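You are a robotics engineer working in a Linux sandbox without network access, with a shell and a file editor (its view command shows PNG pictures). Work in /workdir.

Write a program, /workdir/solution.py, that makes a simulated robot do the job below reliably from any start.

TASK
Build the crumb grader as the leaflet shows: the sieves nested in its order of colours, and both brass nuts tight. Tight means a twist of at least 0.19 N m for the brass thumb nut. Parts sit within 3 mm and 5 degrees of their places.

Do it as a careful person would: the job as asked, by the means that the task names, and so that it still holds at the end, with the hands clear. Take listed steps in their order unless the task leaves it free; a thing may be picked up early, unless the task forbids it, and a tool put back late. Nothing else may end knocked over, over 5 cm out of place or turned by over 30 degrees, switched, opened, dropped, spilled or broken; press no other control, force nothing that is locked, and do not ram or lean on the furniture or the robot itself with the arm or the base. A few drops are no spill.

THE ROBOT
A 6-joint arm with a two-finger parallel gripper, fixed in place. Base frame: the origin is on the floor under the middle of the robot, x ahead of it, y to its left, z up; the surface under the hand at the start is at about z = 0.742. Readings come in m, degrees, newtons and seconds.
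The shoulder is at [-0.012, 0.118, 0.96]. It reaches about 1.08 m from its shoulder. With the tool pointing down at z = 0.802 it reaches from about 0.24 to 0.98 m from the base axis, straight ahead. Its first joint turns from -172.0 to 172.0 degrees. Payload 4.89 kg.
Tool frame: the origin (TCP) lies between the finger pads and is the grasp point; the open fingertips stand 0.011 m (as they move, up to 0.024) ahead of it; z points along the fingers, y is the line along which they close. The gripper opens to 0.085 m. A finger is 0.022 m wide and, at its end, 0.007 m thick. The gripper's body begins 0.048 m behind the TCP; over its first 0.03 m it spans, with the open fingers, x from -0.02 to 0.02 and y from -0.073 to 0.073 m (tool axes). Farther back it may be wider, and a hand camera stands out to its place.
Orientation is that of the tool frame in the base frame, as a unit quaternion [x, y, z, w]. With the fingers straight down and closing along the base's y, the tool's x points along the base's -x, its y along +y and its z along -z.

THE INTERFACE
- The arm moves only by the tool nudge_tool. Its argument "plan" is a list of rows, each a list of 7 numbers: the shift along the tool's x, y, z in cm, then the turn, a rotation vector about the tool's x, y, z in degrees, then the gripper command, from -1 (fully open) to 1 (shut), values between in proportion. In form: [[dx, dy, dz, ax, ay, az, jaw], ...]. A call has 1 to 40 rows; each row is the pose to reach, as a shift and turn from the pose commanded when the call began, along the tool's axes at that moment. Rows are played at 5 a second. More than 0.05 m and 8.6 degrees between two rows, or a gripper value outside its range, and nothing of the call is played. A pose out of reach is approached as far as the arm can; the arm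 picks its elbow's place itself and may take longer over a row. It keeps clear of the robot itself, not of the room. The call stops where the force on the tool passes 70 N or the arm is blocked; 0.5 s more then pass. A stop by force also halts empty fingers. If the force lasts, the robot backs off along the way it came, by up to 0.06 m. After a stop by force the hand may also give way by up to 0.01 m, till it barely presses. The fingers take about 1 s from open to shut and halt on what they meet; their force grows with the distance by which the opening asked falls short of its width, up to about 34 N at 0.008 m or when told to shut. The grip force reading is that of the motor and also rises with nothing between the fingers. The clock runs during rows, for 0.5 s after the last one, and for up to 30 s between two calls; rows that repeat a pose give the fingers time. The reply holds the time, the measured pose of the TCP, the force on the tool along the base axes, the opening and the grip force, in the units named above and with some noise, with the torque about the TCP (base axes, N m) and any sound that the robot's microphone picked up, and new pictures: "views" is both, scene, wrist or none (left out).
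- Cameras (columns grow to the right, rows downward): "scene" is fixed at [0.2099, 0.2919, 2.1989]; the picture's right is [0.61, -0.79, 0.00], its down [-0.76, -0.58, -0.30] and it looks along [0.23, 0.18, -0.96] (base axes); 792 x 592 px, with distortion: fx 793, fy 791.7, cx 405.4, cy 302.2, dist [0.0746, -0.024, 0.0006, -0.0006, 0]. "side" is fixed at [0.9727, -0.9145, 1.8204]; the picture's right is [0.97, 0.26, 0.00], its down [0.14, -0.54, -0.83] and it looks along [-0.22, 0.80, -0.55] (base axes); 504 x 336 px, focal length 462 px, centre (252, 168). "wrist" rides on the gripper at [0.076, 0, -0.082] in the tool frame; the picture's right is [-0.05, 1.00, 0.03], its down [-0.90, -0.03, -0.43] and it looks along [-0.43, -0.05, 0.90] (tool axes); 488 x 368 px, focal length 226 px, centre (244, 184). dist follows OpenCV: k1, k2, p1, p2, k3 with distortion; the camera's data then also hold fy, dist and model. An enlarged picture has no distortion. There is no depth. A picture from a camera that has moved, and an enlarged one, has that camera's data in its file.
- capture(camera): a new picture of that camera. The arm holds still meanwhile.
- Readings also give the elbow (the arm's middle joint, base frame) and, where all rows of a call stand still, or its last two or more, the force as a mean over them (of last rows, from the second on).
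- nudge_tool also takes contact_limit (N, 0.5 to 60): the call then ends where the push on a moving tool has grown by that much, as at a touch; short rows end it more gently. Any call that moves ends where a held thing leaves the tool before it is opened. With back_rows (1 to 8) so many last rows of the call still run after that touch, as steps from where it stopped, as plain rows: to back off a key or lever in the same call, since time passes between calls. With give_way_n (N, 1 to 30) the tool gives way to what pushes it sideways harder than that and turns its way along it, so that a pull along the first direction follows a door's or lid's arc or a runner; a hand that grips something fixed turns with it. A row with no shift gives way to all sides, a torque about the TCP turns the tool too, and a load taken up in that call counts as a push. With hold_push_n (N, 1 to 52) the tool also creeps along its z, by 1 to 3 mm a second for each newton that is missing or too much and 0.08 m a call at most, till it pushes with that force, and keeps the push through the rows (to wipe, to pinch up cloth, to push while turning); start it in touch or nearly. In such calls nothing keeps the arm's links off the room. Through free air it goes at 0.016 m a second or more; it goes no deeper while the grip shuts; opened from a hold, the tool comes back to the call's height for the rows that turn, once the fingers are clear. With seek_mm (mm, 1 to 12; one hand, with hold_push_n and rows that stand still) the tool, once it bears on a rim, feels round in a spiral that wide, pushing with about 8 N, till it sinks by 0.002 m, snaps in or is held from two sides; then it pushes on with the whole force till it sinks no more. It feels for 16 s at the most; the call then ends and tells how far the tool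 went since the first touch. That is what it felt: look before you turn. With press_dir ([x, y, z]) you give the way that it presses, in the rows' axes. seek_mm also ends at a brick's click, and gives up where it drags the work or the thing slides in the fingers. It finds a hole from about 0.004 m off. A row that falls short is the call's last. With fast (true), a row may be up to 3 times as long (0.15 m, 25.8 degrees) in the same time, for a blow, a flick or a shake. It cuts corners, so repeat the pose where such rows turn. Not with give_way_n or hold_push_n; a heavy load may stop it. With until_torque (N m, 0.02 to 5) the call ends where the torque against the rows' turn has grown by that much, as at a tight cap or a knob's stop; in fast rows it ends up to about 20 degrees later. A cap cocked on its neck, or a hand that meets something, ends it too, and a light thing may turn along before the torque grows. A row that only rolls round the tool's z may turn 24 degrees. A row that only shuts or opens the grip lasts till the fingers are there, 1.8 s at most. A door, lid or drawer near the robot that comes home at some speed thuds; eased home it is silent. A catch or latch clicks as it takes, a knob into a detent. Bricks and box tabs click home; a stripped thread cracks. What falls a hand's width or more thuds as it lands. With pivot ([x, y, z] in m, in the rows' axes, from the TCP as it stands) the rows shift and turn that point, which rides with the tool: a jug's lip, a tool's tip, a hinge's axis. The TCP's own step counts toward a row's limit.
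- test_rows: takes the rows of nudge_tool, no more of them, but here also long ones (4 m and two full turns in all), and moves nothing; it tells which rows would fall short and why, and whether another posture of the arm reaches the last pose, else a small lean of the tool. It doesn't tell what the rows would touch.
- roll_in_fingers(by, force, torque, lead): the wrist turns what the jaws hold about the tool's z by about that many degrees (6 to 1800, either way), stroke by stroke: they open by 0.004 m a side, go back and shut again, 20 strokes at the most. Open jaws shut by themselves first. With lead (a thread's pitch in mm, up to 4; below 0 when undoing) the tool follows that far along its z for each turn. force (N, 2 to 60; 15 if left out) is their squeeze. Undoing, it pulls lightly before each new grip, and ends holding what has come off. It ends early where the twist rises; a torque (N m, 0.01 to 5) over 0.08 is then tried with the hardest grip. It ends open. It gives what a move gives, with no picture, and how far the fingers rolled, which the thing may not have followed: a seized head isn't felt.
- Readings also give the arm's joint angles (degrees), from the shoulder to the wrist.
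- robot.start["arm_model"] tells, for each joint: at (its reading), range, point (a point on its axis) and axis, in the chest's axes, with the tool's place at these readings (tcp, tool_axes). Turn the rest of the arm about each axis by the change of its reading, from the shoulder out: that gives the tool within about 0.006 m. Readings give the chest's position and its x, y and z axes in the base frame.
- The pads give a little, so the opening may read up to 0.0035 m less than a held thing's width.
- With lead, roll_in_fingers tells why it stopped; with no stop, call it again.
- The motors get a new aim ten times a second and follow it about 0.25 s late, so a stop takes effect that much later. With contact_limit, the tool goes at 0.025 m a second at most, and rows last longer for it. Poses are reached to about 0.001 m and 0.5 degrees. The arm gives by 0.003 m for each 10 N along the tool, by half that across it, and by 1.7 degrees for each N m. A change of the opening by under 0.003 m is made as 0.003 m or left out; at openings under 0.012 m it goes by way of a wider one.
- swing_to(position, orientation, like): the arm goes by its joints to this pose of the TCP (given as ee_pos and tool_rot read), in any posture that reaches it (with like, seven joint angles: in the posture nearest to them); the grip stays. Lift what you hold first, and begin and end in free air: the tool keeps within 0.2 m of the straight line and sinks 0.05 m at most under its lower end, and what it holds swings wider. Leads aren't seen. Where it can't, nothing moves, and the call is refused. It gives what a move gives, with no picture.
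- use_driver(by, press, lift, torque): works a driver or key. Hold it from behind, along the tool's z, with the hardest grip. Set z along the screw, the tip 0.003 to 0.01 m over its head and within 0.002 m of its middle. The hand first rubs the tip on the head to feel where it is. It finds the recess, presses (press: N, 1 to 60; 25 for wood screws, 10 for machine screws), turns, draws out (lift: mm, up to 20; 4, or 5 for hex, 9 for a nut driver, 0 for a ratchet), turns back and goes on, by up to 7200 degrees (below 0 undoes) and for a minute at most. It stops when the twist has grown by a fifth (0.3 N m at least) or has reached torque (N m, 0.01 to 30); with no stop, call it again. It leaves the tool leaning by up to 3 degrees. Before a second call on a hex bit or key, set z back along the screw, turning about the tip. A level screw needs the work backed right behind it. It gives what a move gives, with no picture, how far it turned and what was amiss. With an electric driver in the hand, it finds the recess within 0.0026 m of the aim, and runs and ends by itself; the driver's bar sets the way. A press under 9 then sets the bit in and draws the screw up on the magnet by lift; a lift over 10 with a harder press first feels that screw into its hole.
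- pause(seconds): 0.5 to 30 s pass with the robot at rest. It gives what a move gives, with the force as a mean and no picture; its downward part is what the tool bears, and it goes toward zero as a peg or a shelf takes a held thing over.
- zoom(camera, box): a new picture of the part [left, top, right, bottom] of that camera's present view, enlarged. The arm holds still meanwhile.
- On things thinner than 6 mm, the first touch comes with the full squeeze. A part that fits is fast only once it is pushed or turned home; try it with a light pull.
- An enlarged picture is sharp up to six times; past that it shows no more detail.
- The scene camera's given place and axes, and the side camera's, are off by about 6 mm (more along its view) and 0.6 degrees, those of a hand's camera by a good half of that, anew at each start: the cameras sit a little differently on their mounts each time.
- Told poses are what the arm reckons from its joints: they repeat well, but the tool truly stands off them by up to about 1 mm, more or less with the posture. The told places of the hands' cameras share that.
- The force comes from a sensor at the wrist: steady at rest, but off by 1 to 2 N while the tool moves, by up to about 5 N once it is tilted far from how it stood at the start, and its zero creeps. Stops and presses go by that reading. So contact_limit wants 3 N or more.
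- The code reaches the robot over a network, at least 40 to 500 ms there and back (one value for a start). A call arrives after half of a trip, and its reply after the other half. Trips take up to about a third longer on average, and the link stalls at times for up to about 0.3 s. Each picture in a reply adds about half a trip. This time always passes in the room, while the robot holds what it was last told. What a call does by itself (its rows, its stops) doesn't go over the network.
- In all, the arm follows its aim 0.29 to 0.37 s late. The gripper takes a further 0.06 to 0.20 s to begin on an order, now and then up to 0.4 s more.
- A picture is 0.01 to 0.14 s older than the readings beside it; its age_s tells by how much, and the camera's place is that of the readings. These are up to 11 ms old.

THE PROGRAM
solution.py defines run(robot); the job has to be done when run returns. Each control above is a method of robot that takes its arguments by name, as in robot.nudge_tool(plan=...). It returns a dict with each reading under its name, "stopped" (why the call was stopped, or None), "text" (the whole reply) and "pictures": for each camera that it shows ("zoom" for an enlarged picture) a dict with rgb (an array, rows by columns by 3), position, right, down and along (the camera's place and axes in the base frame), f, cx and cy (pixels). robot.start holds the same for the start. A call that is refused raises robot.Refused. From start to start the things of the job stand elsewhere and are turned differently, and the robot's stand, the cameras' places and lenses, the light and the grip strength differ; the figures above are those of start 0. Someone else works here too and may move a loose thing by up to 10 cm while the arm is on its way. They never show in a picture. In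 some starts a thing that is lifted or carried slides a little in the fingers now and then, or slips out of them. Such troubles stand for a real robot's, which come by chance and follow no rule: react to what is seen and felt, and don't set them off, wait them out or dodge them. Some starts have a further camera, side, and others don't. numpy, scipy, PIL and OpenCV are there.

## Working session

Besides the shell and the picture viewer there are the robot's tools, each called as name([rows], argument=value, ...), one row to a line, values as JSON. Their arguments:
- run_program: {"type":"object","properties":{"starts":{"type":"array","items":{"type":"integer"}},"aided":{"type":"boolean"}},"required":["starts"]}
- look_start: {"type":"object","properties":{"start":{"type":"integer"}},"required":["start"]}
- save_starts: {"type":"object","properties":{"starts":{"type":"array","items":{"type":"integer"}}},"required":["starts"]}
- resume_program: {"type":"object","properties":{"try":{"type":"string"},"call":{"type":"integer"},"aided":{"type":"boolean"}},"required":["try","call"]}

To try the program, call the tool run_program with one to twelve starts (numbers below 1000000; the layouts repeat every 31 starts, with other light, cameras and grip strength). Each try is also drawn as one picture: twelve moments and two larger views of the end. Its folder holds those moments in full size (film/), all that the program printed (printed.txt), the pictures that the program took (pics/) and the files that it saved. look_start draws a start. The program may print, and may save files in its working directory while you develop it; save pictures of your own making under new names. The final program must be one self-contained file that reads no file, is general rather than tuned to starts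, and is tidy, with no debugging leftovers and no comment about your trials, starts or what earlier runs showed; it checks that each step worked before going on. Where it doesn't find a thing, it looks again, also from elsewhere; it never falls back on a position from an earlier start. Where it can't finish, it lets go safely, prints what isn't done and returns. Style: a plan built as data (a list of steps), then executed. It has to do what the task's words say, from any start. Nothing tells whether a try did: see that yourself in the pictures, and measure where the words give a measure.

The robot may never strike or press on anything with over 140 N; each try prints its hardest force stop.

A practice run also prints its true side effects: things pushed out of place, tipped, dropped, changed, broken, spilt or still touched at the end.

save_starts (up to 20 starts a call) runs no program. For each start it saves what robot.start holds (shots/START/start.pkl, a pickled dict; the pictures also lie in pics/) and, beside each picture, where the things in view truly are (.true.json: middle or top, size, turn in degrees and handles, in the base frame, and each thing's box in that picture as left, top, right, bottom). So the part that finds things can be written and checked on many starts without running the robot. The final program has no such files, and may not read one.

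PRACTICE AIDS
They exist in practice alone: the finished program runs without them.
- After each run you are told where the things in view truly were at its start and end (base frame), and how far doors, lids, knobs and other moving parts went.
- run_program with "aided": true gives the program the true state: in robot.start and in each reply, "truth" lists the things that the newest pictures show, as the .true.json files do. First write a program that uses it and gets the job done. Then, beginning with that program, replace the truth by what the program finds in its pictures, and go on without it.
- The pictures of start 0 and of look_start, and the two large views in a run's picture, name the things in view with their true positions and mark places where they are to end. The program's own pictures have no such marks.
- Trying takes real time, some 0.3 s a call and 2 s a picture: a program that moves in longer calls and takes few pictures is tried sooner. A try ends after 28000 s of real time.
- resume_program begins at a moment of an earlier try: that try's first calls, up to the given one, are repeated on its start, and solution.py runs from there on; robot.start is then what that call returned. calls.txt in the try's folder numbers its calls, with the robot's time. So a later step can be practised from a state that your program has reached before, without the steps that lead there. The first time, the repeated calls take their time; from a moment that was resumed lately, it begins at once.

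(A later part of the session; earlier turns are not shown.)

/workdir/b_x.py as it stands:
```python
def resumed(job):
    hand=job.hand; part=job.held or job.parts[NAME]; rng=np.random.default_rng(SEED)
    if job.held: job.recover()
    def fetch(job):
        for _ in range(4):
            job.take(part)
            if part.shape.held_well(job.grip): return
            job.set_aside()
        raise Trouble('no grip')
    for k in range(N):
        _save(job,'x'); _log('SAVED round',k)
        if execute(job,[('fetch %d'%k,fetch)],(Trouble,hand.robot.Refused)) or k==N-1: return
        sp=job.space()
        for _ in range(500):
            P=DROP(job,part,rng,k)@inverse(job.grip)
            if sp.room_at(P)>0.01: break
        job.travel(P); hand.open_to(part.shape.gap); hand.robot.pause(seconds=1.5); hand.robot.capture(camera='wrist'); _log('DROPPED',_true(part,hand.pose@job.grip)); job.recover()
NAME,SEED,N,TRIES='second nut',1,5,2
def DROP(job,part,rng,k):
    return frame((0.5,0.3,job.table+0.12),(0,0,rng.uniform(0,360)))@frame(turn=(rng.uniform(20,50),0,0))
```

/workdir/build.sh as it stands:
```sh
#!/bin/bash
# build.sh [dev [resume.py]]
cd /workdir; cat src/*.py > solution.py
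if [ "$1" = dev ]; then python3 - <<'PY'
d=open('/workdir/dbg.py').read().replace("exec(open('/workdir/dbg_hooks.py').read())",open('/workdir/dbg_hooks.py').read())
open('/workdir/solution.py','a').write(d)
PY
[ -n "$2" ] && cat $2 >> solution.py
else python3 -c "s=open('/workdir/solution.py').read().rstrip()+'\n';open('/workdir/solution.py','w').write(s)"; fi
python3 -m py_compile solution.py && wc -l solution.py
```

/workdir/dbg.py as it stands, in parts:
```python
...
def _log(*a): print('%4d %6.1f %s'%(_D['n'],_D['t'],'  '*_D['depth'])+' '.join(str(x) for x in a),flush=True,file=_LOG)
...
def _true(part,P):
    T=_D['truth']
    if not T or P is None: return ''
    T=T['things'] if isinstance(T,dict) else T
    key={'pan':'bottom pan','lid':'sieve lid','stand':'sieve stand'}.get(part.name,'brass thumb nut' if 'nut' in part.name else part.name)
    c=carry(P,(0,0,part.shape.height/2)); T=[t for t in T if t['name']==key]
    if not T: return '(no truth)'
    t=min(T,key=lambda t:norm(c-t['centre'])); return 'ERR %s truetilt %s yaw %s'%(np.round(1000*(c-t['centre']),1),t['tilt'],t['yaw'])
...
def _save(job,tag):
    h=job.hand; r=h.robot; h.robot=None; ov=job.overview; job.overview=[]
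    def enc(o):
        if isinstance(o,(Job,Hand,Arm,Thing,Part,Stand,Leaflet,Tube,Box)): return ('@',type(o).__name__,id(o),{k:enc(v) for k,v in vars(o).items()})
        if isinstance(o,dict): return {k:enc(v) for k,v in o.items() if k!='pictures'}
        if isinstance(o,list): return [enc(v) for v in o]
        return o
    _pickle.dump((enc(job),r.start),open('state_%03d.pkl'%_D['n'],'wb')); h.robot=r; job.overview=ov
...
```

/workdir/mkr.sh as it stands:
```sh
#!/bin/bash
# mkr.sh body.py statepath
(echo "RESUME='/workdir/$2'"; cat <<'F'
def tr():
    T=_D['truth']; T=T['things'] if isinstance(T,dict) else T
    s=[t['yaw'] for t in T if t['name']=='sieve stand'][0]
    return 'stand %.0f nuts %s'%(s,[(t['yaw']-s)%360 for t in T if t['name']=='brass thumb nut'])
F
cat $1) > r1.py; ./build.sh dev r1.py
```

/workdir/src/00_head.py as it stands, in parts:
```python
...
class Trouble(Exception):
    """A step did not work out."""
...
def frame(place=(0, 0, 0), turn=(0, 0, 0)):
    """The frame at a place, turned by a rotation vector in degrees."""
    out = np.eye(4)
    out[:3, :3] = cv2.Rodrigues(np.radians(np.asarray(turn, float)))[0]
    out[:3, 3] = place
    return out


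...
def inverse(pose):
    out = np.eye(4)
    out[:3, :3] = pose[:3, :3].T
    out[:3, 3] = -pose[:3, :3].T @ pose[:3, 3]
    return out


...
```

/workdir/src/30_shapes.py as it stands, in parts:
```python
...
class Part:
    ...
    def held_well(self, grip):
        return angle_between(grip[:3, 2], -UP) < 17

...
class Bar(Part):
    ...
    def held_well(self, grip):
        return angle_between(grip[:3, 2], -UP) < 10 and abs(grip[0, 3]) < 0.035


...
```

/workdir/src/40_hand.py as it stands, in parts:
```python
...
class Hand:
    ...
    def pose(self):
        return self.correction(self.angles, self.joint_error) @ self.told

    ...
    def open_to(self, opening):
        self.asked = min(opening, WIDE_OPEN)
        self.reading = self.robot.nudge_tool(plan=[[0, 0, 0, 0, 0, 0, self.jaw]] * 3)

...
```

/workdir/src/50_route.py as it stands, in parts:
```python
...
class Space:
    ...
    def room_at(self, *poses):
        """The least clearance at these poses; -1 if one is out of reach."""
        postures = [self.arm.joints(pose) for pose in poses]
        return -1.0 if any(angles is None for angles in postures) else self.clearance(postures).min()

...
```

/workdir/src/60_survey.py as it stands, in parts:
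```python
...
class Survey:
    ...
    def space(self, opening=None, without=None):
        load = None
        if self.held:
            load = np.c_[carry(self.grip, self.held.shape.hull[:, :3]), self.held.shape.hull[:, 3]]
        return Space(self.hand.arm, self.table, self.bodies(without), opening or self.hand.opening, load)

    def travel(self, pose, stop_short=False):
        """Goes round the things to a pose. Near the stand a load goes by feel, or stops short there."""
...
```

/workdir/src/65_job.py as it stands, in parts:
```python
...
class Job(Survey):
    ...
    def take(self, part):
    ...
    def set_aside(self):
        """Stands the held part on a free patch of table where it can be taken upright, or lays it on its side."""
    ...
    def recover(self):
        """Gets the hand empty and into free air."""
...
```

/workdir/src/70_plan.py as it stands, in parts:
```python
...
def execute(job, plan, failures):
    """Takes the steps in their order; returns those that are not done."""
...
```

```bash
cd /workdir && cat src/60_survey.py src/70_plan.py
```

```text
# ---------------------------------------------------------------- finding the things

@dataclass(eq=False)
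class Thing:
    name: str
    shape: object
    pose: np.ndarray = None
    doubt: float = 0.006
    seat: np.ndarray = None
    seated: bool = False
    fallen: bool = False

    @property
    def place(self):
        return self.pose[:3, 3]


def bounds(shape, pose, slack):
    """Points round a part, for framing it in a picture."""
    slack = max(slack + 0.006, 0.045 - shape.radius)
    return np.vstack([carry(pose, shape.hull[:, :3]) + slack * way for way in np.vstack([np.eye(3), -np.eye(3)])])


class Survey:
    """Knows where the things are, and moves the arm among them."""

    def __init__(self, robot):
        self.hand = Hand(robot)
        self.table = TABLE_HEIGHT
        self.stand, self.leaflet = Thing("stand", Stand(0.96)), Thing("leaflet", None)
        self.parts, self.order = {}, []
        self.held = self.grip = self.home = None
        self.overview = []
        self.ground = []
        camera = View(robot.start["pictures"]["scene"])
        self.middle = camera.at_height(camera.size / 2, self.table)

    @property
    def seated(self):
        return sorted((part for part in self.parts.values() if part.seated), key=lambda part: part.seat[2, 3])

    # ------------------------------------------------------------ moving

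    def bodies(self, *without):
        """What the arm has to keep clear of: (pose, solids, doubt)."""
        things = [thing for thing in (self.stand, *self.parts.values())
                  if thing.pose is not None and thing is not self.held and thing not in without]
        bodies = [(thing.pose, thing.shape.solids, thing.doubt) for thing in things]
        if self.leaflet.pose is None:
            return bodies + [(frame(self.hand.arm.base * [1, 1, 0]), [Tube(2, 0, self.table + 0.3, 0.28)], 0)]
        return bodies + [(*body, self.leaflet.doubt) for body in self.leaflet.shape.bodies(self.leaflet.pose)]

    def space(self, opening=None, without=None):
        load = None
        if self.held:
            load = np.c_[carry(self.grip, self.held.shape.hull[:, :3]), self.held.shape.hull[:, 3]]
        return Space(self.hand.arm, self.table, self.bodies(without), opening or self.hand.opening, load)

    def travel(self, pose, stop_short=False):
        """Goes round the things to a pose. Near the stand a load goes by feel, or stops short there."""
        hand, space = self.hand, self.space()
        poses = space.route(hand.angles, pose)
        near = [False] * len(poses)
        if self.held:
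            space.bodies = [(thing.pose, thing.shape.solids, 0) for thing in (self.stand, *self.seated)]
            near = [space.room_at(pose) < 0.035 for pose in poses]
        for close, stretch in itertools.groupby(zip(near, poses), key=lambda pair: pair[0]):
            if close and stop_short:
                return
            stopped = hand.play([pose for _, pose in stretch], **({"contact_limit": 6} if close else {}))
            if stopped:
                raise Trouble(stopped)

    def travel_to_any(self, poses):
        """Goes to the first of the poses that is free."""
        space = self.space()
        pose = next((pose for pose in poses if space.room_at(pose) > 0.008), None)
        if pose is not None:
            self.travel(pose)
        return pose is not None

    def look_down_on(self, point, distance):
        roll = self.hand.angles[5]
        rolls = sorted(range(-150, 151, 30), key=lambda other: abs(other - roll))
        return self.travel_to_any(self.hand.looking_at(point, distance + more, roll, lean)
                                  for lean in (0, -15, 15, -30, 30, -45) for more in (0, 0.06, 0.14) for roll in rolls)

    # ------------------------------------------------------------ looking

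    def screened(self, view, *without):
        """The view, knowing what the other things hide in it."""
        view = copy.copy(view)
        if self.leaflet.pose is not None:
            view.screens = view.screens + self.leaflet.shape.bodies(self.leaflet.pose)[:1]
        things = self.seated + [self.stand] * (self.stand.pose is not None)
        view.screens = view.screens + [(thing.pose, thing.shape.solids) for thing in things if thing not in without]
        if self.held and self.held not in without:
            view.screens.append((self.hand.pose @ self.grip, self.held.shape.solids))
        return view

    def overviews(self):
        """Views of the whole table, each with the arm drawn in to another side."""
        hand = self.hand
        bearing = heading(self.middle - hand.arm.base)
        side = 1 if heading(hand.pose[:3, 3] - hand.arm.base) > bearing else -1
        for swing in (35 * side, -35 * side, 0):
            place = carry(frame(hand.arm.base * [1, 1, 0], (0, 0, bearing + 12 + swing)), (0.36, 0, self.table))
            if self.travel_to_any(pointing_down(place + height * UP, bearing + swing + 170) for height in (0.2, 0.35)):
                yield hand.scene_view()

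    def hand_views(self, centre):
        """Wide views from the hand, over a place and ever farther round it."""
        places = [centre + [x, y, 0] for x in spread(0.5, 0.25) for y in spread(0.5, 0.25)]
        for place in sorted(places, key=lambda place: norm(place - centre)):
            if norm(place - self.middle) < 0.5 and self.look_down_on(place, 0.34):
                yield self.hand.wrist_view()

    def find_stand_and_leaflet(self):
        hand = self.hand
        hand.move(shifted(hand.pose, max(self.table + 0.35 - hand.pose[2, 3], 0) * UP), 0.03)
        for view in itertools.chain(self.overviews(), self.hand_views(self.middle)):
            self.overview.append(view)
            if len(self.overview) == 1:
                continue
            stands = [(seen.shows(carry(pose, self.stand.shape.outline[:, :3])).mean(), pose) for seen in self.overview[-2:]
                      for pose in find(seen, self.stand.shape, self.middle, 0.55, 3, 0.08)[:1]]
            if stands and self.stand.pose is None:
                self.stand.pose, self.stand.doubt = max(stands, key=lambda stand: stand[0])[1], 0.03
            if self.stand.pose is not None and self.locate_leaflet(0.045):
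                return
        raise Trouble("the stand and the leaflet were not both found")

    def locate_leaflet(self, doubt):
        fits = [fit for view in self.overview for fit in leaflet_fits(view, self.stand.place)]
        share, shape, pose = max(fits, key=lambda fit: fit[0], default=(0, None, None))
        if share > 0.45:
            self.leaflet = Thing("leaflet", shape, pose, doubt)
        return share > 0.45

    def stand_view(self, slack):
        shape = self.stand.shape
        points = np.vstack([rectangle(95 * shape.mm + slack, 65 * shape.mm + slack, 0)]
                           + [circle(0.01 + slack, shape.height, x) for x in shape.posts])
        return self.hand.wrist_view(carry(self.stand.pose, points[:, :3]))

    def calibrate(self):
        """Sees the stand from near and far, for its pose and scale and the errors of the joints and the hand's camera."""
        hand, stand, sights = self.hand, self.stand, []
        viewpoints = [(0, 0, 0.48, 14), (0, -22, 0.3, 14), (-75, -18, 0.46, 5), (-160, 0, 0.28, 14), (-160, 0, 0.48, 20),
                      (-80, 12, 0.29, 14), (0, 12, 0.46, 5), (80, 12, 0.29, 20), (160, 0, 0.48, 8), (80, -15, 0.3, 14)]
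        for roll, lean, distance, aside in viewpoints * 2:
            if len(sights) < 8 and self.travel_to_any(hand.looking_at(stand.place, distance + more, roll, lean * share, aside)
                                                      for share in (1, 0.5, 0) for more in (0, 0.03, -0.04, 0.07, -0.09)):
                view = self.stand_view(0.008 if sights else 0.04)
                poses = (find(view, stand.shape, stand.place, 0.13, 1, 0.08)
                         or find(hand.wrist_view(), stand.shape, stand.place, 0.2, 2, 0.08))
                if poses:
                    moved = norm(poses[0][:3, 3] - stand.place) > (0.025 if sights else 0.06)
                    sights = [] if moved else sights + [(view, hand.angles, poses[0])]
                    stand.pose, stand.doubt = poses[0], 0.015
                if len(sights) == 8 and not self.solve_calibration(sights):
                    sights = sights[4:]
        if len(sights) < 8:
            raise Trouble("the stand could not be measured")

    def solve_calibration(self, sights):
        hand, shape, guess = self.hand, self.stand.shape, self.stand.pose

        def unpack(values):
            pose = guess @ frame(values[:3], (0, 0, values[3]))
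            return pose, 1 + values[4], frame(values[5:8], values[8:11]), np.r_[0, values[11:], 0]

        def arrange(values):
            pose, size, wrist_error, joint_error = unpack(values)
            return [view.pose @ inverse(hand.correction(angles, joint_error) @ view.pose @ wrist_error)
                    @ pose @ scaled(size) for view, angles, _ in sights]

        def centre_misses(values):
            centre = (0, 0, 20 * shape.mm)
            misses = [view.project(carry(pose, centre)) - view.project(carry(seen, centre))
                      for (view, _, seen), pose in zip(sights, arrange(values))]
            return np.r_[np.ravel(misses), values / leeway]

        leeway = np.array([0.02, 0.02, 0.02, 2, 0.04] + [0.003, 0.003, 0.005] + [0.3] * 3 + [0.04] * 4)
        values = least_squares(centre_misses, np.zeros(15), x_scale=leeway).x
        values, share = fit_edges([sight[0] for sight in sights], shape, arrange, values, leeway, (8, 6, 4, 3, 2, 2))
        if share < 0.8:
            return False
        pose, size, hand.wrist_error, hand.joint_error = unpack(values)
        self.stand.shape, self.stand.pose, self.stand.doubt = Stand(1000 * shape.mm * size), pose, 0.0
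        self.home = pose
        self.table = self.middle[2] = pose[2, 3]
        return True

    def align_scene(self):
        """Corrects the scene camera by where it sees the measured stand."""
        hand, stand = self.hand, self.stand
        self.overview = list(itertools.islice(self.overviews(), 2))
        marks = stand.shape.outline[:, :3]
        for view in sorted(self.overview, key=lambda view: -view.shows(carry(stand.pose, marks)).mean()):
            for pose in find(view, stand.shape, stand.place, 0.1, 1, 0.02):
                seen, true = (unit(carry(inverse(view.pose) @ either, marks)) for either in (pose, stand.pose))
                change = frame(turn=Rotation.align_vectors(true, seen)[0].as_rotvec(degrees=True))
                hand.scene_error = hand.scene_error @ change
                for each in self.overview:
                    each.pose = each.pose @ change
                return self.locate_leaflet(0.008)
        raise Trouble("the scene camera does not show the stand where it was measured")

    def find_parts(self):
        stand = self.stand
        scale = 1000 * stand.shape.mm
        shapes = {"pan": Ring(scale, "grey"), **{f"{colour} sieve": Ring(scale, colour) for colour in HUES},
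                  "lid": Lid(scale), "clamp bar": Bar(scale), "first nut": Nut(scale), "second nut": Nut(scale)}
        self.parts = {name: Thing(name, shape) for name, shape in shapes.items()}
        self.ground = [stand.place, *carry(self.leaflet.pose, self.leaflet.shape.panel(0, 0, 1, 1, 2))]
        for part in self.parts.values():
            any(self.spot(part, view, self.middle, 0.65, 0.006) for view in self.overview)
        beside_leaflet = carry(inverse(self.leaflet.pose), self.ground) * [1, 0, 0] + [0, 0.3 * self.leaflet.shape.width, 0]
        self.ground += list(carry(self.leaflet.pose, beside_leaflet))

    def spot(self, part, view, centre, half, doubt):
        """Looks in a view for a loose part, and notes where it is."""
        view, count = self.screened(view), 3 + int(20 * half)
        others = [other for other in self.parts.values() if other is not part and other.pose is not None]

        def vacant(pose):
            return all(norm(other.place - pose[:3, 3]) > 0.012 for other in others)

        if part.fallen:
            fits = []
            for place in self.landings(view, centre, part):
                levels = [level for level in scan(view, part.shape, place, half, count)
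                          if vacant(level) and colour_share(view, level, part.shape.hull, part.shape.colour) > 0.15]
                fits += [fit_fallen(view, part.shape, level) for level in levels[:2]]
            poses = [pose for pose, share in sorted(fits, key=lambda fit: -fit[1])
                     if share > 0.6 and part.shape.looks_right(view, pose)]
        else:
            poses = [pose for pose in find(view, part.shape, np.r_[centre[:2], self.table], half, count)
                     if self.stand.shape.solids[0].distance(carry(inverse(self.stand.pose), pose[:3, 3])) > 0.005]
        for pose in filter(vacant, poses):
            part.pose, part.doubt = pose, doubt
            self.ground.append(part.place)
            return True
        return False

    def landings(self, view, place, part):
        """Where the line of sight to a place meets the levels on which a part can land: table, plate and stack."""
        heights = 0, 0.021, min(part.seat[2, 3], 150 * part.shape.mm)
        places = [view.at_height(view.project(place), self.table + height) for height in heights]
        return places[:2 + (norm((places[2] - self.stand.place)[:2]) < 0.15)]

    def read_leaflet(self):
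        hand, leaflet = self.hand, self.leaflet
        corners = carry(leaflet.pose, leaflet.shape.panel(0, 0, 1, 1, 2))

        def views():
            yield hand.scene_view(corners)
            for _ in self.overviews():
                yield hand.scene_view(corners)
            for back in (0.0, 0.08, -0.08):
                place = carry(leaflet.pose, (0, -back, 0.33))
                if self.travel_to_any(pointing_down(place, heading(-leaflet.pose[:3, 1]), lean) for lean in (-25, -10, 0)):
                    yield hand.wrist_view(corners)

        self.order = next(filter(None, (read_order(view, leaflet.shape, leaflet.pose) for view in views())), None)
        if not self.order:
            raise Trouble("the leaflet could not be read")

    def search(self, part):
        """Finds a part that is not where it was expected."""
        centre = self.middle if part.pose is None else np.r_[part.place[:2], self.table]
        part.pose = None
        if self.spot(part, self.hand.wrist_view(), centre, 0.2, 0.003):
            return
        for view in itertools.chain(self.overviews(), self.hand_views(centre)):
            if self.spot(part, view, self.middle, 0.65, 0.006):
                return
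        raise Trouble(f"the {part.name} is nowhere to be seen")

    def stand_turn(self, since):
        return angle_between(self.stand.pose[:3, 0], since[:3, 0])

    def check_stand(self, search=True):
        """Sees that the stand is where it was measured, and follows it if it is not."""
        stand, seated = self.stand, self.seated
        shape = Stand(1000 * stand.shape.mm, [(part.seat[:3, 3], part.shape) for part in seated])
        tips = [(x, 0, shape.height) for x in shape.posts]
        pose, share = fit_level(self.screened(self.hand.wrist_view(), stand, *seated), shape, stand.pose)
        if share < 0.6:
            views = (self.screened(view, stand, *seated) for view in (self.hand_views(stand.place) if search else ()))
            pose = next((pose for view in views for pose in find(view, shape, stand.place, 0.15)), None)
            if pose is None:
                raise Trouble("the stand is not to be seen in its place")
            pose = pose @ frame(turn=(0, 0, 180 * (pose[:3, 0] @ stand.pose[:3, 0] < 0)))
        if norm(carry(pose, tips) - carry(stand.pose, tips)).max() > (0.0012 if share > 0.85 else 0.003):
            stand.pose = pose
            for part in seated:
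                part.pose = pose @ part.seat


# ---------------------------------------------------------------- the plan
# A step is (what it is called, the method of Job that does and checks it, its arguments).

TRIES = 6

SURVEY = [
    ("find the stand and the leaflet", Job.find_stand_and_leaflet),
    ("measure the stand", Job.calibrate),
    ("align the scene camera", Job.align_scene),
    ("find the parts", Job.find_parts),
    ("read the leaflet", Job.read_leaflet),
]


def assembly(order, mm):
    """Both nuts are run down before either is tightened: one alone would lever the bar off the other post."""
    names = ["pan", *(f"{colour} sieve" for colour in order), "lid", "clamp bar"]
    heights = 18, 42, 66, 90, 114, 138, 148
    return [(f"seat the {name}", Job.stack, name, frame((0, 0, height * mm))) for name, height in zip(names, heights)] + [
        ("start the first nut", Job.start_nut, "first nut", frame((70 * mm, 0, 165 * mm))),
        ("run the first nut down to near the bar", Job.run_down, "first nut", 158.8 * mm),
        ("start the second nut", Job.start_nut, "second nut", frame((-70 * mm, 0, 165 * mm))),
        ("run the second nut down to near the bar", Job.run_down, "second nut", 158.2 * mm),
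        ("turn the first nut till it is snug", Job.run_down, "first nut", 156 * mm),
        ("turn the second nut till it is snug", Job.run_down, "second nut", 156 * mm),
        ("tighten the second nut", Job.tighten, "second nut"),
        ("tighten the first nut", Job.tighten, "first nut"),
        ("try the second nut again", Job.tighten, "second nut"),
    ]


def execute(job, plan, failures):
    """Takes the steps in their order; returns those that are not done."""
    for index, (title, action, *arguments) in enumerate(plan):
        for _ in range(TRIES):
            try:
                action(job, *arguments)
                break
            except failures as failure:
                print(f"{title}: {failure}")
                with contextlib.suppress(*failures):
                    job.recover()
        else:
            return [step[0] for step in plan[index:]]
    return []


def run(robot):
    job, failures = Job(robot), (Trouble, robot.Refused)
    undone = execute(job, SURVEY, failures)
    undone += ["build the grader"] if undone else execute(job, assembly(job.order, job.stand.shape.mm), failures)
    undone += execute(job, [("take the hand clear", Job.withdraw)], failures)
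    print("Not done: " + "; ".join(undone) if undone else "The grader is built and both nuts are tight.")
```

```bash
cd /workdir && cat src/65_job.py
```

```text
# ---------------------------------------------------------------- handling the parts

def grasps(shape, pose, table):
    """Every (cost, tool pose) that pinches a part; upright ones cost least.

    A nut on its head is taken aslant, so that it can be laid on its side and stood up from there.
    """
    corners = np.array([(x, y * (opening / 2 + 0.007), fingertip(opening))
                        for opening in (shape.width, shape.gap) for x in (-0.011, 0.011) for y in (-1, 1)])
    leans = 0, 8, -8, 15, -15, 22, -22, 29, -29, 36, -36, 43, -43, 50, -50
    if pose[2, 2] < -0.5:
        pose, leans = pose @ frame((shape.floor + shape.height) * UP, (0, 180, 0)), leans[-4:]
    for cost, place, yaw, tips in shape.holds():
        for lean, tip in itertools.product(leans, tips):
            tool = pointing_down((0, 0, 0), yaw, lean, tip)
            slant = np.hypot(lean, tip)
            tool[2, 3] = max(shape.floor - 0.0001 * slant, 0.0015) - carry(tool, corners[:4])[:, 2].min()
            tool[:2, 3] = place[:2] - tool[:2, 2] * (place[2] - tool[2, 3]) / tool[2, 2]
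            tool = pose @ tool
            rise = max(table + 0.0009 - carry(tool, corners)[:, 2].min(), 0)
            effort = slant + abs(lean) / 2 + 20 * (lean != 0) + 3 * max(angle_between(tool[:3, 2], -UP) - 42, 0)
            if rise < 0.007:
                yield cost + effort + round(1000 * rise + 20 * abs(tool[2, 1]), 3), shifted(tool, rise * UP)


class Job(Survey):
    def best_grasp(self, part, choices=None):
        """Of the grasps of a part, the best one that the arm has room for; or None."""
        hand, shape = self.hand, part.shape
        space, roll = self.space(shape.gap, part), hand.angles[5]
        best, least = None, np.inf
        for cost, pose in sorted(grasps(shape, part.pose, self.table) if choices is None else choices, key=lambda grasp: grasp[0]):
            if cost > least:
                break
            angles = hand.arm.joints(shifted(pose, part.doubt * unit(pose[:3, 3] - hand.arm.base)))
            if angles is not None:
                room = space.room_at(pose, shifted(pose, LIFT * UP), *(pose @ frame((0, 0, -back)) for back in (0.02, 0.045)))
                cost += abs(angles[5] - shape.roll) / 40 + abs(angles[5] - roll) / 60
                cost += 300 * max(0.025 - room, 0) + 8000 * max(0.004 - room, 0)
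                if room > -0.002 and cost < least:
                    best, least = pose, cost
        return best

    def close_look(self, part):
        """Measures a part from just short of its grasp, or else from above; False if it isn't there."""
        if part.fallen:
            middle = carry(part.pose, part.shape.height / 2 * UP)
            self.look_down_on(middle, 0.18)
            if not self.spot(part, self.hand.wrist_view(bounds(part.shape, part.pose, 0.02)), middle, 0.03, 0.002):
                return False
            part.fallen = angle_between(part.pose[:3, 2], UP) > 5 or part.place[2] > self.table + 0.005
        grasp = self.best_grasp(part)
        if grasp is None or not self.travel_to_any(grasp @ frame((ahead, 0, -back)) for back in (0.11, 0.08, 0.14)
                                                   for ahead in (carry(inverse(grasp), part.place)[0] - 0.02, 0)):
            self.look_down_on(part.place, 0.2)
        view = self.hand.wrist_view(bounds(part.shape, part.pose, 0.012))
        return self.measure(part, view) if part.fallen else self.spot(part, view, part.place, 0.025, 0.001)

    def measure(self, part, view):
        """Corrects the pose of a part that need not stand level; False if it isn't there."""
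        play = np.array([0.008, 0.008, 0.006, 10, 10, part.shape.play[5]])
        pose, share = fit_loose(self.screened(view, part), part.shape, part.pose, part.pose, play / 8, play)
        if share > 0.55:
            part.pose, part.doubt = pose, 0.001
        return share > 0.55

    def measure_grip(self):
        """Sees how the held part lies in the fingers."""
        hand, shape = self.hand, self.held.shape
        pose, pinch = hand.pose @ self.grip, hand.pose @ frame((0, 0, fingertip(shape.width) - 0.007))
        if abs(hand.opening - shape.width) < 0.007:
            view = self.screened(hand.wrist_view(bounds(shape, pose, 0.008)), self.held)
            pose, share = fit_loose(view, shape, pose, pinch, shape.play / 5, shape.play)
            if share > 0.55:
                self.grip = inverse(hand.pose) @ pose
                return
        raise Trouble(f"the {self.held.name} is not in the fingers as it should be")

    def locate(self, part):
        self.hand.open_to(WIDE_OPEN)
        for _ in range(4):
            if part.pose is not None and self.close_look(part):
                return
            self.search(part)
        raise Trouble(f"the {part.name} could not be measured")

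    def free_table(self, places, *without):
        """For places on the table: the gap to the nearest thing, and how far each lies outside the known table."""
        known = cv2.convexHull(np.array(self.ground, np.float32)[:, :2].copy())
        gaps = [solid.distance(carry(inverse(pose), places)) - doubt
                for pose, solids, doubt in self.bodies(*without) for solid in solids]
        return np.min(gaps, axis=0), np.array([-cv2.pointPolygonTest(known, tuple(place[:2]), True) for place in places])

    def shifts(self, part):
        """Shifts over free table that bring a part to where it can be held well: short ones to the best grip first."""
        fair = [(cost, pose) for cost, pose in grasps(part.shape, part.pose, self.table)
                if part.shape.held_well(inverse(pose) @ part.pose)]
        lengths = 0.04, 0.06, 0.08, 0.11, 0.14, 0.17, 0.21, 0.26
        for limit, length, bearing in itertools.product((0, np.inf), lengths, range(0, 360, 15)):
            way = frame(turn=(0, 0, bearing))[:3, 0]
            swept = [carry(part.pose, part.shape.hull[::2, :3]) + far * way for far in np.arange(length, 0.01, -0.02)]
            free, outside = self.free_table(np.vstack(swept), part)
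            moved = [(cost, shifted(pose, (length - 0.02) * way)) for cost, pose in fair if cost <= limit]
            if free.min() > 0.012 and outside.mean() < 0.04 and self.best_grasp(part, moved) is not None:
                yield length * way

    def drags(self, part):
        """Ways to drag a part with the shut fingertips, roomy ones first: (tool pose at one of its hooks, shift)."""
        space, shifts = self.space(0.001, part), list(self.shifts(part))
        leant = [pointing_down((0, 0, 0), yaw, lean) for lean in (28, -28, 38, -38, 48, -48, 55) for yaw in range(0, 360, 5)]
        for room, hook in itertools.product((0.008, 0.003, -0.002), part.shape.hooks):
            tools = [shifted(tool, carry(part.pose, hook) - carry(tool, (-0.011 * np.sign(tool[2, 0]), 0, fingertip(0))))
                     for tool in leant]
            for shift, tool in itertools.product(shifts, [tool for tool in tools if space.room_at(tool) > room]):
                poses = [shifted(tool, share * shift + high * UP) for share in np.linspace(0, 1, 6) for high in (0, LIFT)]
                if tool[:3, 2] @ unit(shift) < 0.1 and space.room_at(*poses) > room:
                    yield tool, shift

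    def drag(self, part, tool, shift):
        """Drags a part by a hole in it or, pressing lightly, by its top."""
        hand = self.hand
        hand.open_to(0)
        self.travel(shifted(tool, LIFT * UP))
        hand.settle(shifted(tool, 0.015 * UP))
        if hand.feel(tool, 4, 0.002) < 0.003:
            if carry(tool, [(x, 0, fingertip(0)) for x in (-0.011, 0.011)])[:, 2].min() < self.table + 0.007:
                hand.feel(shifted(tool, shift), 10)
            else:
                poses = [hand.pose] * 5 + between(hand.pose, shifted(hand.pose, shift), 0.008)
                hand.play(poses, hold_push_n=7, press_dir=(-tool[2, :3]).tolist())
            part.pose, part.doubt = shifted(part.pose, (hand.pose - tool)[:3, 3] * [1, 1, 0]), 0.006
        hand.move(shifted(hand.pose, LIFT * UP), 0.01)

    def take(self, part):
        hand = self.hand
        for drags_left in (3, 2, 1, 0):
            self.locate(part)
            grasp = self.best_grasp(part)
            awkward = grasp is None or not part.shape.held_well(inverse(grasp) @ part.pose)
            drag = drags_left and awkward and part.shape.hooks and next(self.drags(part), None)
            if not drag:
                break
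            self.drag(part, *drag)
        if grasp is None:
            raise Trouble(f"the {part.name} can't be reached")
        hand.open_to(part.shape.gap)
        near = grasp @ frame((0, 0, -0.035))
        self.travel(near)
        hand.move(near)
        if hand.feel(grasp, 5) > 0.003:
            hand.move(near)
            raise Trouble(f"the fingers met something on their way to the {part.name}")
        hand.settle(grasp)
        hand.open_to(0)
        self.held, self.grip = part, part.shape.squared(inverse(hand.pose) @ part.pose)
        try:
            self.measure_grip()
        except Trouble:
            self.let_go()
            raise
        hand.move(shifted(hand.pose, LIFT * UP), 0.01)

    def placing(self, seats, height):
        """Of the (cost, pose) pairs for the held part, the pose that the arm comes down to best; or None."""
        space, roll = self.space(), self.hand.angles[5]
        bare = Space(self.hand.arm, self.table, self.bodies(), self.held.shape.gap)
        best, least = None, np.inf
        for cost, seat in seats:
            tool = seat @ inverse(self.grip)
            angles = self.hand.arm.joints(tool)
            if angles is not None and cost < least:
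                room = min(space.room_at(shifted(tool, height * UP)) + 0.01, bare.room_at(tool, tool @ frame((0, 0, -0.04))))
                cost += abs(angles[5] - roll) / 60 + abs(angles[5] - self.held.shape.roll) / 50 + 500 * max(0.02 - room, 0)
                if room > 0.0005 and cost < least:
                    best, least = seat, cost
        return best

    def let_go(self):
        hand, part = self.hand, self.held
        part.pose, self.held = hand.pose @ self.grip, None
        hand.open_to(part.shape.gap - 0.004)
        hand.move(hand.pose @ frame((0, 0, -0.04)), 0.01)

    def set_aside(self):
        """Stands the held part on a free patch of table where it can be taken upright, or lays it on its side."""
        hand, part = self.hand, self.held
        now, fingers = hand.pose @ self.grip, self.grip[2, :3]
        underside = fingers * [1, 1, 0] if fingers[2] > 0 else -UP
        righted = frame(turn=Rotation.align_vectors([-UP], [now[:3, :3] @ underside])[0].as_rotvec(degrees=True)) @ now
        rest = resting(part.shape, righted)
        places = np.array([self.middle + [x, y, 0] for x in spread(0.6, 0.02) for y in spread(0.6, 0.02)])
        reach = norm((places - hand.arm.base)[:, :2])
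        free, outside = self.free_table(places + 0.008 * UP)
        free -= part.shape.radius
        costs = 30 * norm(places - now[:3, 3]) + 300 * np.maximum(0.045 - free, 0) + 100 * np.maximum(outside, 0)
        good = np.flatnonzero((reach > 0.42) & (reach < 0.87) & (outside < 0.04) & (free > 0.01))
        seats = [(costs[index] + abs(turn) / 30, frame(places[index], (0, 0, turn)) @ rest)
                 for index in sorted(good, key=costs.__getitem__)[:150] for turn in (0, 25, -25, 70, -70, 125, -125, 180)]
        seat = self.placing(seats, LIFT)
        if seat is None:
            raise Trouble(f"there is no room to put the {part.name} down")
        self.travel(shifted(seat @ inverse(self.grip), LIFT * UP))
        with contextlib.suppress(Trouble):
            self.measure_grip()
        tool = seat @ inverse(self.grip)
        hand.feel(shifted(tool, 0.008 * UP), 4)
        hand.feel(shifted(tool, -0.002 * UP), 3, 0.0012)
        self.let_go()
        part.pose = seat

    def over_seat(self, height):
        """The tool pose that has the held part so far short of entering its seat."""
        part = self.held
        return shifted(self.stand.pose @ part.seat @ inverse(self.grip), (part.shape.entry + height) * UP)

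    def put(self):
        """Carries the held part to its seat and lowers it till it bears there. False if the grip won't do for that."""
        hand, part = self.hand, self.held
        shape = part.shape
        seat = self.placing([(0, self.stand.pose @ part.seat @ frame(turn=(0, 0, turn))) for turn in shape.turns], LIFT)
        if seat is None or not shape.held_well(self.grip):
            return False
        part.seat = inverse(self.stand.pose) @ seat
        for stop_short in (True, False):
            self.travel(self.over_seat(0.012), stop_short)
            self.measure_grip()
            if not shape.held_well(self.grip):
                return False
        self.check_stand()
        self.travel(self.over_seat(0.004))
        hand.settle(self.over_seat(0.003))
        hand.feel(self.over_seat(-shape.entry - 0.004), 4, 0.0012)
        if carry(inverse(self.stand.pose @ part.seat) @ hand.pose, self.grip[:3, 3])[2] > shape.fall:
            hand.move(self.over_seat(0.012), 0.004)
            raise Trouble(f"the {part.name} did not go into its seat")
        return True

    def bring(self, part):
        """Ends with the part on its seat, still held. A part that lies badly in the fingers is taken anew."""
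        for _ in range(4):
            if not self.held:
                self.take(part)
            if self.put():
                return
            self.set_aside()
        raise Trouble(f"no good grip on the {part.name} was found")

    def check_seat(self, part):
        part.pose = seat = self.stand.pose @ part.seat
        seen = self.measure(part, self.hand.wrist_view(bounds(part.shape, seat, 0.008)))
        if not seen or norm(part.place - seat[:3, 3]) > 0.003 or angle_between(part.pose[:3, 2], UP) > 4:
            part.fallen = True
            raise Trouble(f"the {part.name} does not sit in its place")

    def stack(self, name, seat):
        part = self.parts[name]
        part.seat = seat
        self.bring(part)
        self.let_go()
        self.check_seat(part)
        part.pose, part.doubt, part.seated = self.stand.pose @ part.seat, 0.0, True

    # ------------------------------------------------------------ the nuts

    def start_nut(self, name, seat):
        """Sets a nut on its post and turns it under a light push till a light pull shows that the thread has taken."""
        hand, part = self.hand, self.parts[name]
        part.seat = seat
        self.bring(part)
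        post, turn = hand.pose @ self.grip, min(240, 160 - hand.angles[5])
        poses = [post @ frame(turn=(0, 0, -angle)) @ inverse(self.grip) for angle in np.arange(0, turn, 7.5)]
        stopped = hand.play(poses, hold_push_n=4)
        pressed = hand.pose
        hand.move(shifted(pressed, 0.0035 * UP), 0.001)
        if stopped or hand.pose[2, 3] - pressed[2, 3] > 0.0012:
            hand.move(self.over_seat(0.012), 0.004)
            raise Trouble(f"the {name} did not take its thread")
        self.held, part.doubt, part.seated = None, 0.0, True
        self.sink(part, part.shape.lead * turn / 360)
        hand.open_to(part.shape.gap)

    def sink(self, part, depth):
        part.seat = shifted(part.seat, -depth * UP)
        part.pose = self.stand.pose @ part.seat

    def gauge(self, part):
        """Sees how high a nut stands on its post."""
        self.check_stand()
        self.check_seat(part)
        self.sink(part, self.table + part.seat[2, 3] - part.place[2])

    def straddle(self, part, roll):
        """Brings the open fingers round a nut on its post, upright and with the wrist rolled so far."""
        hand, shape = self.hand, part.shape

        def round_it(roll, above=0.0):
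            place = part.place + (shape.floor + fingertip(shape.width) + 0.003 + above) * UP
            bearing = heading(place - hand.arm.base) + 170
            return pointing_down(place, bearing + hand.arm.joints(pointing_down(place, bearing))[5] - roll)

        def away():
            return norm((hand.pose - round_it(0))[:3, 3])

        if away() > 0.008:
            hand.open_to(shape.gap)
            hand.move(shifted(hand.pose, max((round_it(0, 0.035) - hand.pose)[2, 3], 0) * UP))
            self.travel(round_it(np.clip(hand.angles[5], -150, 150), 0.035))
            self.check_stand()
            if away() > 0.04 or hand.feel(round_it(hand.angles[5]), 5) > 0.003:
                raise Trouble(f"the fingers did not get round the {part.name}")
        hand.move(round_it(hand.angles[5]))
        hand.roll(roll - hand.angles[5])
        hand.settle(round_it(roll))

    def pinch(self, part, force):
        """Shuts the fingers on a nut step by step till they press with the force, or as hard as they can."""
        hand, width = self.hand, part.shape.width
        for opening in (width - 0.003, width - 0.0062, 0):
            if opening < hand.asked and hand.reading["grasp_force"] < force:
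                hand.open_to(opening)
        if abs(hand.opening - width) > 0.005:
            raise Trouble(f"the {part.name} is not between the fingers")

    def run_down(self, name, height):
        """Turns a nut down to a height on its post, or till it is snug on the bar."""
        hand, part, bar = self.hand, self.parts[name], self.parts["clamp bar"]
        lead, stopped = part.shape.lead, None
        for _ in range(16):
            self.straddle(part, -150)
            self.gauge(part)
            left = (part.seat[2, 3] - height) / lead * 360
            if left < 90 or (stopped and part.place[2] < bar.place[2] + bar.shape.height + 0.0015):
                return
            self.pinch(part, 15)
            stopped = hand.roll(min(left, 300), lead, 20 if left > 900 else 10, until_torque=0.1)
            self.sink(part, lead * (hand.angles[5] + 150) / 360)
            hand.open_to(part.shape.gap)
        raise Trouble(f"the {name} does not go down its post")

    def tighten(self, name):
        """Turns a snug nut in short strokes till the wrist feels well over the twist asked for at their ends.

        The stand is loose: the hand bears down on it meanwhile, and stops where it is seen to turn along.
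        A hard grip shakes it, so the grip grows only with the twist and the number of strokes.
        """
        hand, part = self.hand, self.parts[name]
        self.straddle(part, -150)
        idle, before, twists = hand.reading["torque"][2], self.stand.pose, [0.0]
        self.pinch(part, 15)
        hand.bear_down(0.007)
        for stroke in range(28):
            self.pinch(part, 80 * max(twists) + stroke)
            hand.roll(10, part.shape.lead, 6)
            twists.append(hand.reading["torque"][2] - idle)
            self.check_stand(search=False)
            if min(twists[-2:]) > 1.8 * TIGHT or self.stand_turn(before) > 4 or self.stand_turn(self.home) > 18:
                break
        hand.open_to(part.shape.gap)
        if max(twists) < 1.25 * TIGHT:
            raise Trouble(f"the {name} is not tight")

    # ------------------------------------------------------------ when a step fails, and at the end

    def recover(self):
        """Gets the hand empty and into free air."""
        hand, part = self.hand, self.held
        if part:
            hand.open_to(0)
            if hand.opening > max(part.shape.width - 0.02, 0.001):
                return self.set_aside()
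            pose, self.held = hand.pose @ self.grip, None
            part.pose, part.doubt = frame((*pose[:2, 3], self.table), (0, 0, heading(pose[:3, 0]))), 0.006
            part.fallen = True
        elif hand.asked < hand.opening - 0.001:
            hand.open_to(hand.opening + 0.015)
        hand.feel(hand.pose @ frame((0, 0, -0.03)), 8)

    def withdraw(self):
        hand = self.hand
        if self.held:
            self.set_aside()
        hand.feel(hand.pose @ frame((0, 0, -0.04)), 8)
        next(self.overviews(), None)
```

```bash
cd /workdir && cat t_drag.py dbg.py dbg_hooks.py lg.sh ev.sh && (export OPENBLAS_NUM_THREADS=1; nohup python3 t_drag.py $(seq 0 30) > t_drag.out 2>&1 &)
```

```text
from t_plan import *
np.set_printoptions(precision=3,suppress=True)
for s in map(int,sys.argv[1:]):
    j=mkjob(s); out=[]
    for n,p in j.parts.items():
        p.doubt=0.001
        g=j.best_grasp(p)
        if g is None and 'bar' not in n: out.append('!! '+n)
        if 'bar' in n and (g is None or not p.shape.held_well(inverse(g)@p.pose)):
            t0=time.time(); d=next(j.drags(p),None)
            out.append('bar grasp %s drag %s %.1fs'%(g is not None, d and (carry(inverse(p.pose),d[0][:3,3]),round(angle_between(d[0][:3,2],-UP)),round(heading(d[0][:3,2])),d[1]),time.time()-t0))
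        p.pose=None
    if out: print(s,out,flush=True)
# ======== dev only ========
import time as _time, pickle as _pickle, functools as _ft, traceback as _tb
np.set_printoptions(precision=4,suppress=True,linewidth=220)
_D=dict(depth=0,n=0,job=None,img=0,t=0.0,truth=None,robot=None)
_LOG=open('log.txt','w')
def _log(*a): print('%4d %6.1f %s'%(_D['n'],_D['t'],'  '*_D['depth'])+' '.join(str(x) for x in a),flush=True,file=_LOG)
def _p(P):
    if P is None: return 'None'
    return '[%.1f %.1f %.1f|yaw%.1f tilt%.1f]'%(*(P[:3,3]*1000),heading(P[:3,0]),min(angle_between(P[:3,2],UP),angle_between(P[:3,2],-UP)))
def _s(x):
    if isinstance(x,Thing): return x.name
    if isinstance(x,np.ndarray): return _p(x) if x.shape==(4,4) else str(x) if x.size<7 else 'arr'
    if isinstance(x,(bool,np.bool_,str,int,type(None))): return str(x)
    if isinstance(x,float): return '%.4f'%x
    return type(x).__name__
def _overlay(view,shape,pose,tag):
    im=np.ascontiguousarray(view.rgb[...,::-1]); k=1
    if pose is not None:
        rows=visible_edges(view,shape,pose)
        if len(rows):
            px,n=edge_pixels(view,rows,pose); q,_,w=find_edges(view,rows,pose,2)
            for a,b,c,r in zip(px,q,w,rows):
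                cv2.circle(im,tuple(int(v) for v in np.round(a*8)),8,(0,255,0) if c>.3*r[10] and norm(a-b)<1.2 else (255,0,255),-1,cv2.LINE_AA,3)
    cv2.putText(im,'%d %s'%(_D['n'],tag),(4,16),0,.55,(0,255,255),2); _D['img']+=1
    cv2.imwrite('o%03d_%03d.jpg'%(_D['n'],_D['img']),im)
class _Robot:
    def __init__(s,r): s._r=r; s.start=r.start; s.Refused=r.Refused
    def __getattr__(s,name):
        f=getattr(s._r,name)
        def g(**k):
            _D['n']+=1; r=f(**k); _D['t']=r.get('time_s',_D['t'])
            if r.get('truth'): _D['truth']=r['truth']; _watch()
            opts={a:b for a,b in k.items() if a!='plan'}
            if name not in('zoom','capture') and (opts or r.get('stopped') or name!='nudge_tool' or 'sound' in r['text'] or norm(r['contact_force'])>6):
                extra=[l for l in r['text'].split('\n') if l.split(':')[0] not in('time_s','ee_pos','tool_rot','contact_force','torque','opening','grasp_force','joint angles','elbow',"joints allow a turn about the tool's z of",'chest position','chest axes')]
                _log('.',name,opts,'z%.1f'%(1000*r['ee_pos'][2]),'F',r['contact_force'],'T',r['torque'],'op%.1f'%(1000*r['opening']),'g',r['grasp_force'],' / '.join(extra))
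            return r
        return g
def _wrap(cls,name,after=None):
    if not hasattr(cls,name): return
    f=getattr(cls,name)
    @_ft.wraps(f)
    def g(self,*a,**k):
        if cls is Job: _D['job']=self
        t0=_time.process_time(); head=name+'('+','.join(map(_s,a))+')'
        if not after: _log(head)
        _D['depth']+=1
        try: r=f(self,*a,**k)
        except Trouble as e:
            _D['depth']-=1; _log('!!',head,e); raise
        _D['depth']-=1
        if after: _log(head,'->',_s(r),after(self,r,*a),'cpu%.1f'%(_time.process_time()-t0))
        return r
    setattr(cls,name,g)
def _true(part,P):
    T=_D['truth']
    if not T or P is None: return ''
    T=T['things'] if isinstance(T,dict) else T
    key={'pan':'bottom pan','lid':'sieve lid','stand':'sieve stand'}.get(part.name,'brass thumb nut' if 'nut' in part.name else part.name)
    c=carry(P,(0,0,part.shape.height/2)); T=[t for t in T if t['name']==key]
    if not T: return '(no truth)'
    t=min(T,key=lambda t:norm(c-t['centre'])); return 'ERR %s truetilt %s yaw %s'%(np.round(1000*(c-t['centre']),1),t['tilt'],t['yaw'])
exec(open('/workdir/dbg_hooks.py').read())
_run=run
def _save(job,tag):
    h=job.hand; r=h.robot; h.robot=None; ov=job.overview; job.overview=[]
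    def enc(o):
        if isinstance(o,(Job,Hand,Arm,Thing,Part,Stand,Leaflet,Tube,Box)): return ('@',type(o).__name__,id(o),{k:enc(v) for k,v in vars(o).items()})
        if isinstance(o,dict): return {k:enc(v) for k,v in o.items() if k!='pictures'}
        if isinstance(o,list): return [enc(v) for v in o]
        return o
    _pickle.dump((enc(job),r.start),open('state_%03d.pkl'%_D['n'],'wb')); h.robot=r; job.overview=ov
def _load(robot,path):
    e,start=_pickle.load(open(path,'rb')); seen={}
    def dec(o):
        if isinstance(o,tuple) and o[:1]==('@',):
            if o[2] not in seen:
                c=globals()[o[1]]; x=seen[o[2]]=c.__new__(c); vars(x).update({k:dec(v) for k,v in o[3].items()})
                if isinstance(x,(Part,Stand)): x.__init__(1000*x.mm,*([x.colour] if c is Ring else []))
            return seen[o[2]]
        if isinstance(o,dict): return {k:dec(v) for k,v in o.items()}
        if isinstance(o,list): return [dec(v) for v in o]
        return o
    job=dec(e); job.hand.robot=robot
    if 'jaw' in vars(job.hand): job.hand.asked=(1-vars(job.hand).pop('jaw'))*0.085/2
    if 'ee_pos' in robot.start: job.hand.reading=robot.start
    robot.start=start; _D['n']=int(path[-7:-4]); return job
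def run(robot):
    robot=_Robot(robot)
    try:
        if 'RESUME' in globals(): resumed(_load(robot,RESUME))
        else: _run(robot)
    except Trouble as e: _log('TROUBLE',e)
    except Exception: _tb.print_exc(file=__import__('sys').stdout)
    _log('END cpu %.0f'%_time.process_time())
for _n in 'find_stand_and_leaflet calibrate find_parts search take drag set_aside put let_go stack start_nut run_down tighten recover withdraw'.split(): _wrap(Job,_n)
def _a_spot(j,r,part,view,*a):
    if not any(view is v for v in j.overview): _overlay(view,part.shape,part.pose,'spot %s %s'%(part.name,r))
    return _p(part.pose)+(_true(part,part.pose) if r else '')
_wrap(Job,'spot',_a_spot)
_wrap(Job,'solve_calibration',lambda j,r,*a:'%s s%.3f %s'%(_p(j.stand.pose),1000*j.stand.shape.mm,_true(j.stand,j.stand.pose)))
_wrap(Job,'locate_leaflet',lambda j,r,*a:_p(j.leaflet.pose))
_wrap(Job,'read_leaflet',lambda j,r,*a:j.order)
_wrap(Job,'measure_grip',lambda j,r,*a:'grip%s op%.1f %s'%(_p(j.grip),1000*j.hand.opening,_true(j.held,j.hand.pose@j.grip)))
_wrap(Hand,'settle',lambda h,r,P:'miss %s'%np.round(1000*(h.pose[:3,3]-P[:3,3]),1))
_wrap(Hand,'feel',lambda h,r,*a:'')
_fl=fit_loose
def fit_loose(view,shape,*a):
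    r=_fl(view,shape,*a)
    if len(a)>4: return r
    _overlay(view,shape,r[0],'fit %.2f'%r[1]); _log('fit_loose share %.2f'%r[1]); return r
def _saver(name):
    f=getattr(Job,name)
    def g(self,*a):
        _save(self,name); _log('SAVED before',name); return f(self,*a)
    setattr(Job,name,g)
for _n in ('stack','start_nut','run_down','tighten','recover'): _saver(_n)
_wrap(Job,'measure',lambda j,r,p,v:'in stand %s %s'%(_p(inverse(j.stand.pose@(p.seat if p.seat is not None else np.eye(4)))@p.pose),_true(p,p.pose)))
_flv=fit_level
def _cs(j,search=True,f=Job.check_stand):
    def fl(view,shape,pose,*a):
        r=_flv(view,shape,pose,*a); _overlay(view,shape,r[0],'stand %.2f'%r[1]); _log('check_stand %.2f'%r[1],_p(inverse(j.stand.pose)@r[0])); return r
    globals()['fit_level']=fl
    try: f(j,search)
    finally: globals()['fit_level']=_flv
Job.check_stand=_cs

def _things():
    T=_D['truth'] or []; return T['things'] if isinstance(T,dict) else T
def _nuts():
    T=_things(); s=[t['yaw'] for t in T if t['name']=='sieve stand']
    return 'stand %.0f nuts %s'%(s[0],[(t['yaw']-s[0])%360 for t in T if t['name']=='brass thumb nut']) if s else ''
def _roll(h,deg,lead=0.0,step=20,f=Hand.roll,**k):
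    r=f(h,deg,lead,step,**k)
    if step<7: _log('stroke',deg,'T',h.reading['torque'],'F',h.reading['contact_force'],'g',h.reading['grasp_force'],'before:',_nuts())
    return r
Hand.roll=_roll
_last={}
def _watch():
    for t in _things():
        if t['name'] in('sieve stand','grader leaflet'):
            c=np.array(t['centre']); o=_last.setdefault(t['name'],c)
            if norm(c-o)>0.004: _log('!! MOVED',t['name'],np.round(1000*(c-o))); _last[t['name']]=c
_ff=fit_fallen
def fit_fallen(view,shape,level):
    r=_ff(view,shape,level); _log('fit_fallen',_p(level),'->',_p(r[0]),'zz%.2f share %.2f'%(r[0][2,2],r[1])); return r
#!/bin/bash
# lg.sh run [from [to]]
awk -v a=${2:-0} -v b=${3:-99999} '($1+0>=a && $1+0<=b) || $1+0==0' runs/$1*/log.txt | grep -v "settle(\|best_grasp\|feel(\|let_go\|SAVED" | sed 's/View,\[[^]]*\],//; s/truetilt/tt/; s/nudge_tool//; s/; the commanded pose is now the measured one//; s/ cpu0.[0-9]//; s/  */ /g' | cut -c1-${W:-200}
#!/bin/bash
# ev.sh RUNPREFIX : unusual events
for d in runs/$1*; do echo "== $d"; grep -E "!!|search\(|set_aside\(|drag\(|sound|left the tool|-> False|Traceback|check_stand 0\.[0-7]|fit_loose share 0\.[0-6]" $d/log.txt | grep -v "^ *[12][0-9] .*spot" | sed 's/View,\[[^]]*\],//; s/truetilt/tt/; s/nudge_tool//; s/; the commanded pose is now the measured one//; s/ cpu0.[0-9]//; s/  */ /g' | cut -c1-${W:-170} | head -${N:-14}; done
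```

```bash
cd /workdir && cat > b_drop.py <<'E'
def resumed(job):
    hand=job.hand; part=job.held or job.parts[NAME]; rng=np.random.default_rng(SEED)
    if part.seat is None: part.seat=frame((0,0,SEAT*job.stand.shape.mm))
    if job.held: job.recover()
    def fetch(job):
        for _ in range(4):
            job.take(part)
            if part.shape.held_well(job.grip): return
            job.set_aside()
        raise Trouble('no grip')
    for k in range(N):
        _save(job,'x'); _log('SAVED round',k)
        if execute(job,[('fetch %d'%k,fetch)],(Trouble,hand.robot.Refused)) or k==N-1: return
        sp=job.space()
        for _ in range(500):
            P=DROP(job,part,rng,k)@inverse(job.grip)
            if sp.room_at(P)>0.01: break
        try:
            job.travel(P); hand.open_to(part.shape.gap)
        except Trouble as e: _log('real slip',e)
        hand.robot.pause(seconds=1.5); hand.robot.capture(camera='wrist'); _log('DROPPED',_true(part,hand.pose@job.grip)); job.recover()
E
cp b_drop.py b_x.py; cat >> b_x.py <<'E'
NAME,SEED,N,TRIES='second nut',2,7,4
def DROP(job,part,rng,k):
    return frame((0.5,0.3,job.table+rng.uniform(0.1,0.2)),(0,0,rng.uniform(0,360)))@frame(turn=(rng.uniform(10,50),0,0))
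E
ls runs/039_start25/*.pkl | tail -8; ./mkr.sh b_x.py runs/039_start25/state_296.pkl
```

```text
runs/039_start25/state_312.pkl
runs/039_start25/state_327.pkl
runs/039_start25/state_328.pkl
runs/039_start25/state_341.pkl
runs/039_start25/state_342.pkl
runs/039_start25/state_355.pkl
runs/039_start25/state_356.pkl
runs/039_start25/state_369.pkl
2010 solution.py
```

resume_program(try="runs/039_start25", call=296, aided=true)

```text
start 25: the program ran to its end; ended at 1209 s after 160 calls; force stops 0; side effects: none; picture: runs/042_start25/film.png
truly, at the start (base frame, m): sieve stand middle [0.52, 0.509, 0.827], turned 139.0 degrees; bottom pan middle [0.28, 0.491, 0.76], turned 152.0 degrees; blue sieve middle [0.797, 0.375, 0.76], turned -128.0 degrees; green sieve middle [0.558, 0.135, 0.76], turned 5.0 degrees; yellow sieve middle [0.635, 0.317, 0.76], turned 117.0 degrees; red sieve middle [0.074, 0.734, 0.76], turned 58.0 degrees; sieve lid middle [0.344, 0.688, 0.76], turned -137.0 degrees; clamp bar middle [0.399, 0.883, 0.749], turned 137.0 degrees; brass thumb nut middle [0.459, 0.243, 0.754], turned -99.0 degrees; brass thumb nut middle [0.674, 0.4, 0.754], turned -140.0 degrees
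truly, at the end (base frame, m): sieve stand middle [0.519, 0.509, 0.827], turned 139.0 degrees; bottom pan middle [0.519, 0.508, 0.777], turned 82.0 degrees; blue sieve middle [0.52, 0.508, 0.801], turned -167.0 degrees; green sieve middle [0.52, 0.509, 0.825], turned 14.0 degrees; yellow sieve middle [0.519, 0.509, 0.849], turned 125.0 degrees; red sieve middle [0.52, 0.508, 0.872], turned 12.0 degrees; sieve lid middle [0.519, 0.508, 0.897], turned -157.0 degrees; clamp bar middle [0.52, 0.509, 0.896], turned 139.0 degrees; brass thumb nut middle [0.702, 0.461, 0.758], turned -148.0 degrees; brass thumb nut middle [0.467, 0.554, 0.911], turned -51.0 degrees; grader leaflet middle [0.67, 0.659, 0.879], turned -45.0 degrees
fetch 4: the second nut can't be reached
fetch 4: the second nut can't be reached
fetch 4: the second nut can't be reached
fetch 4: the second nut can't be reached
```

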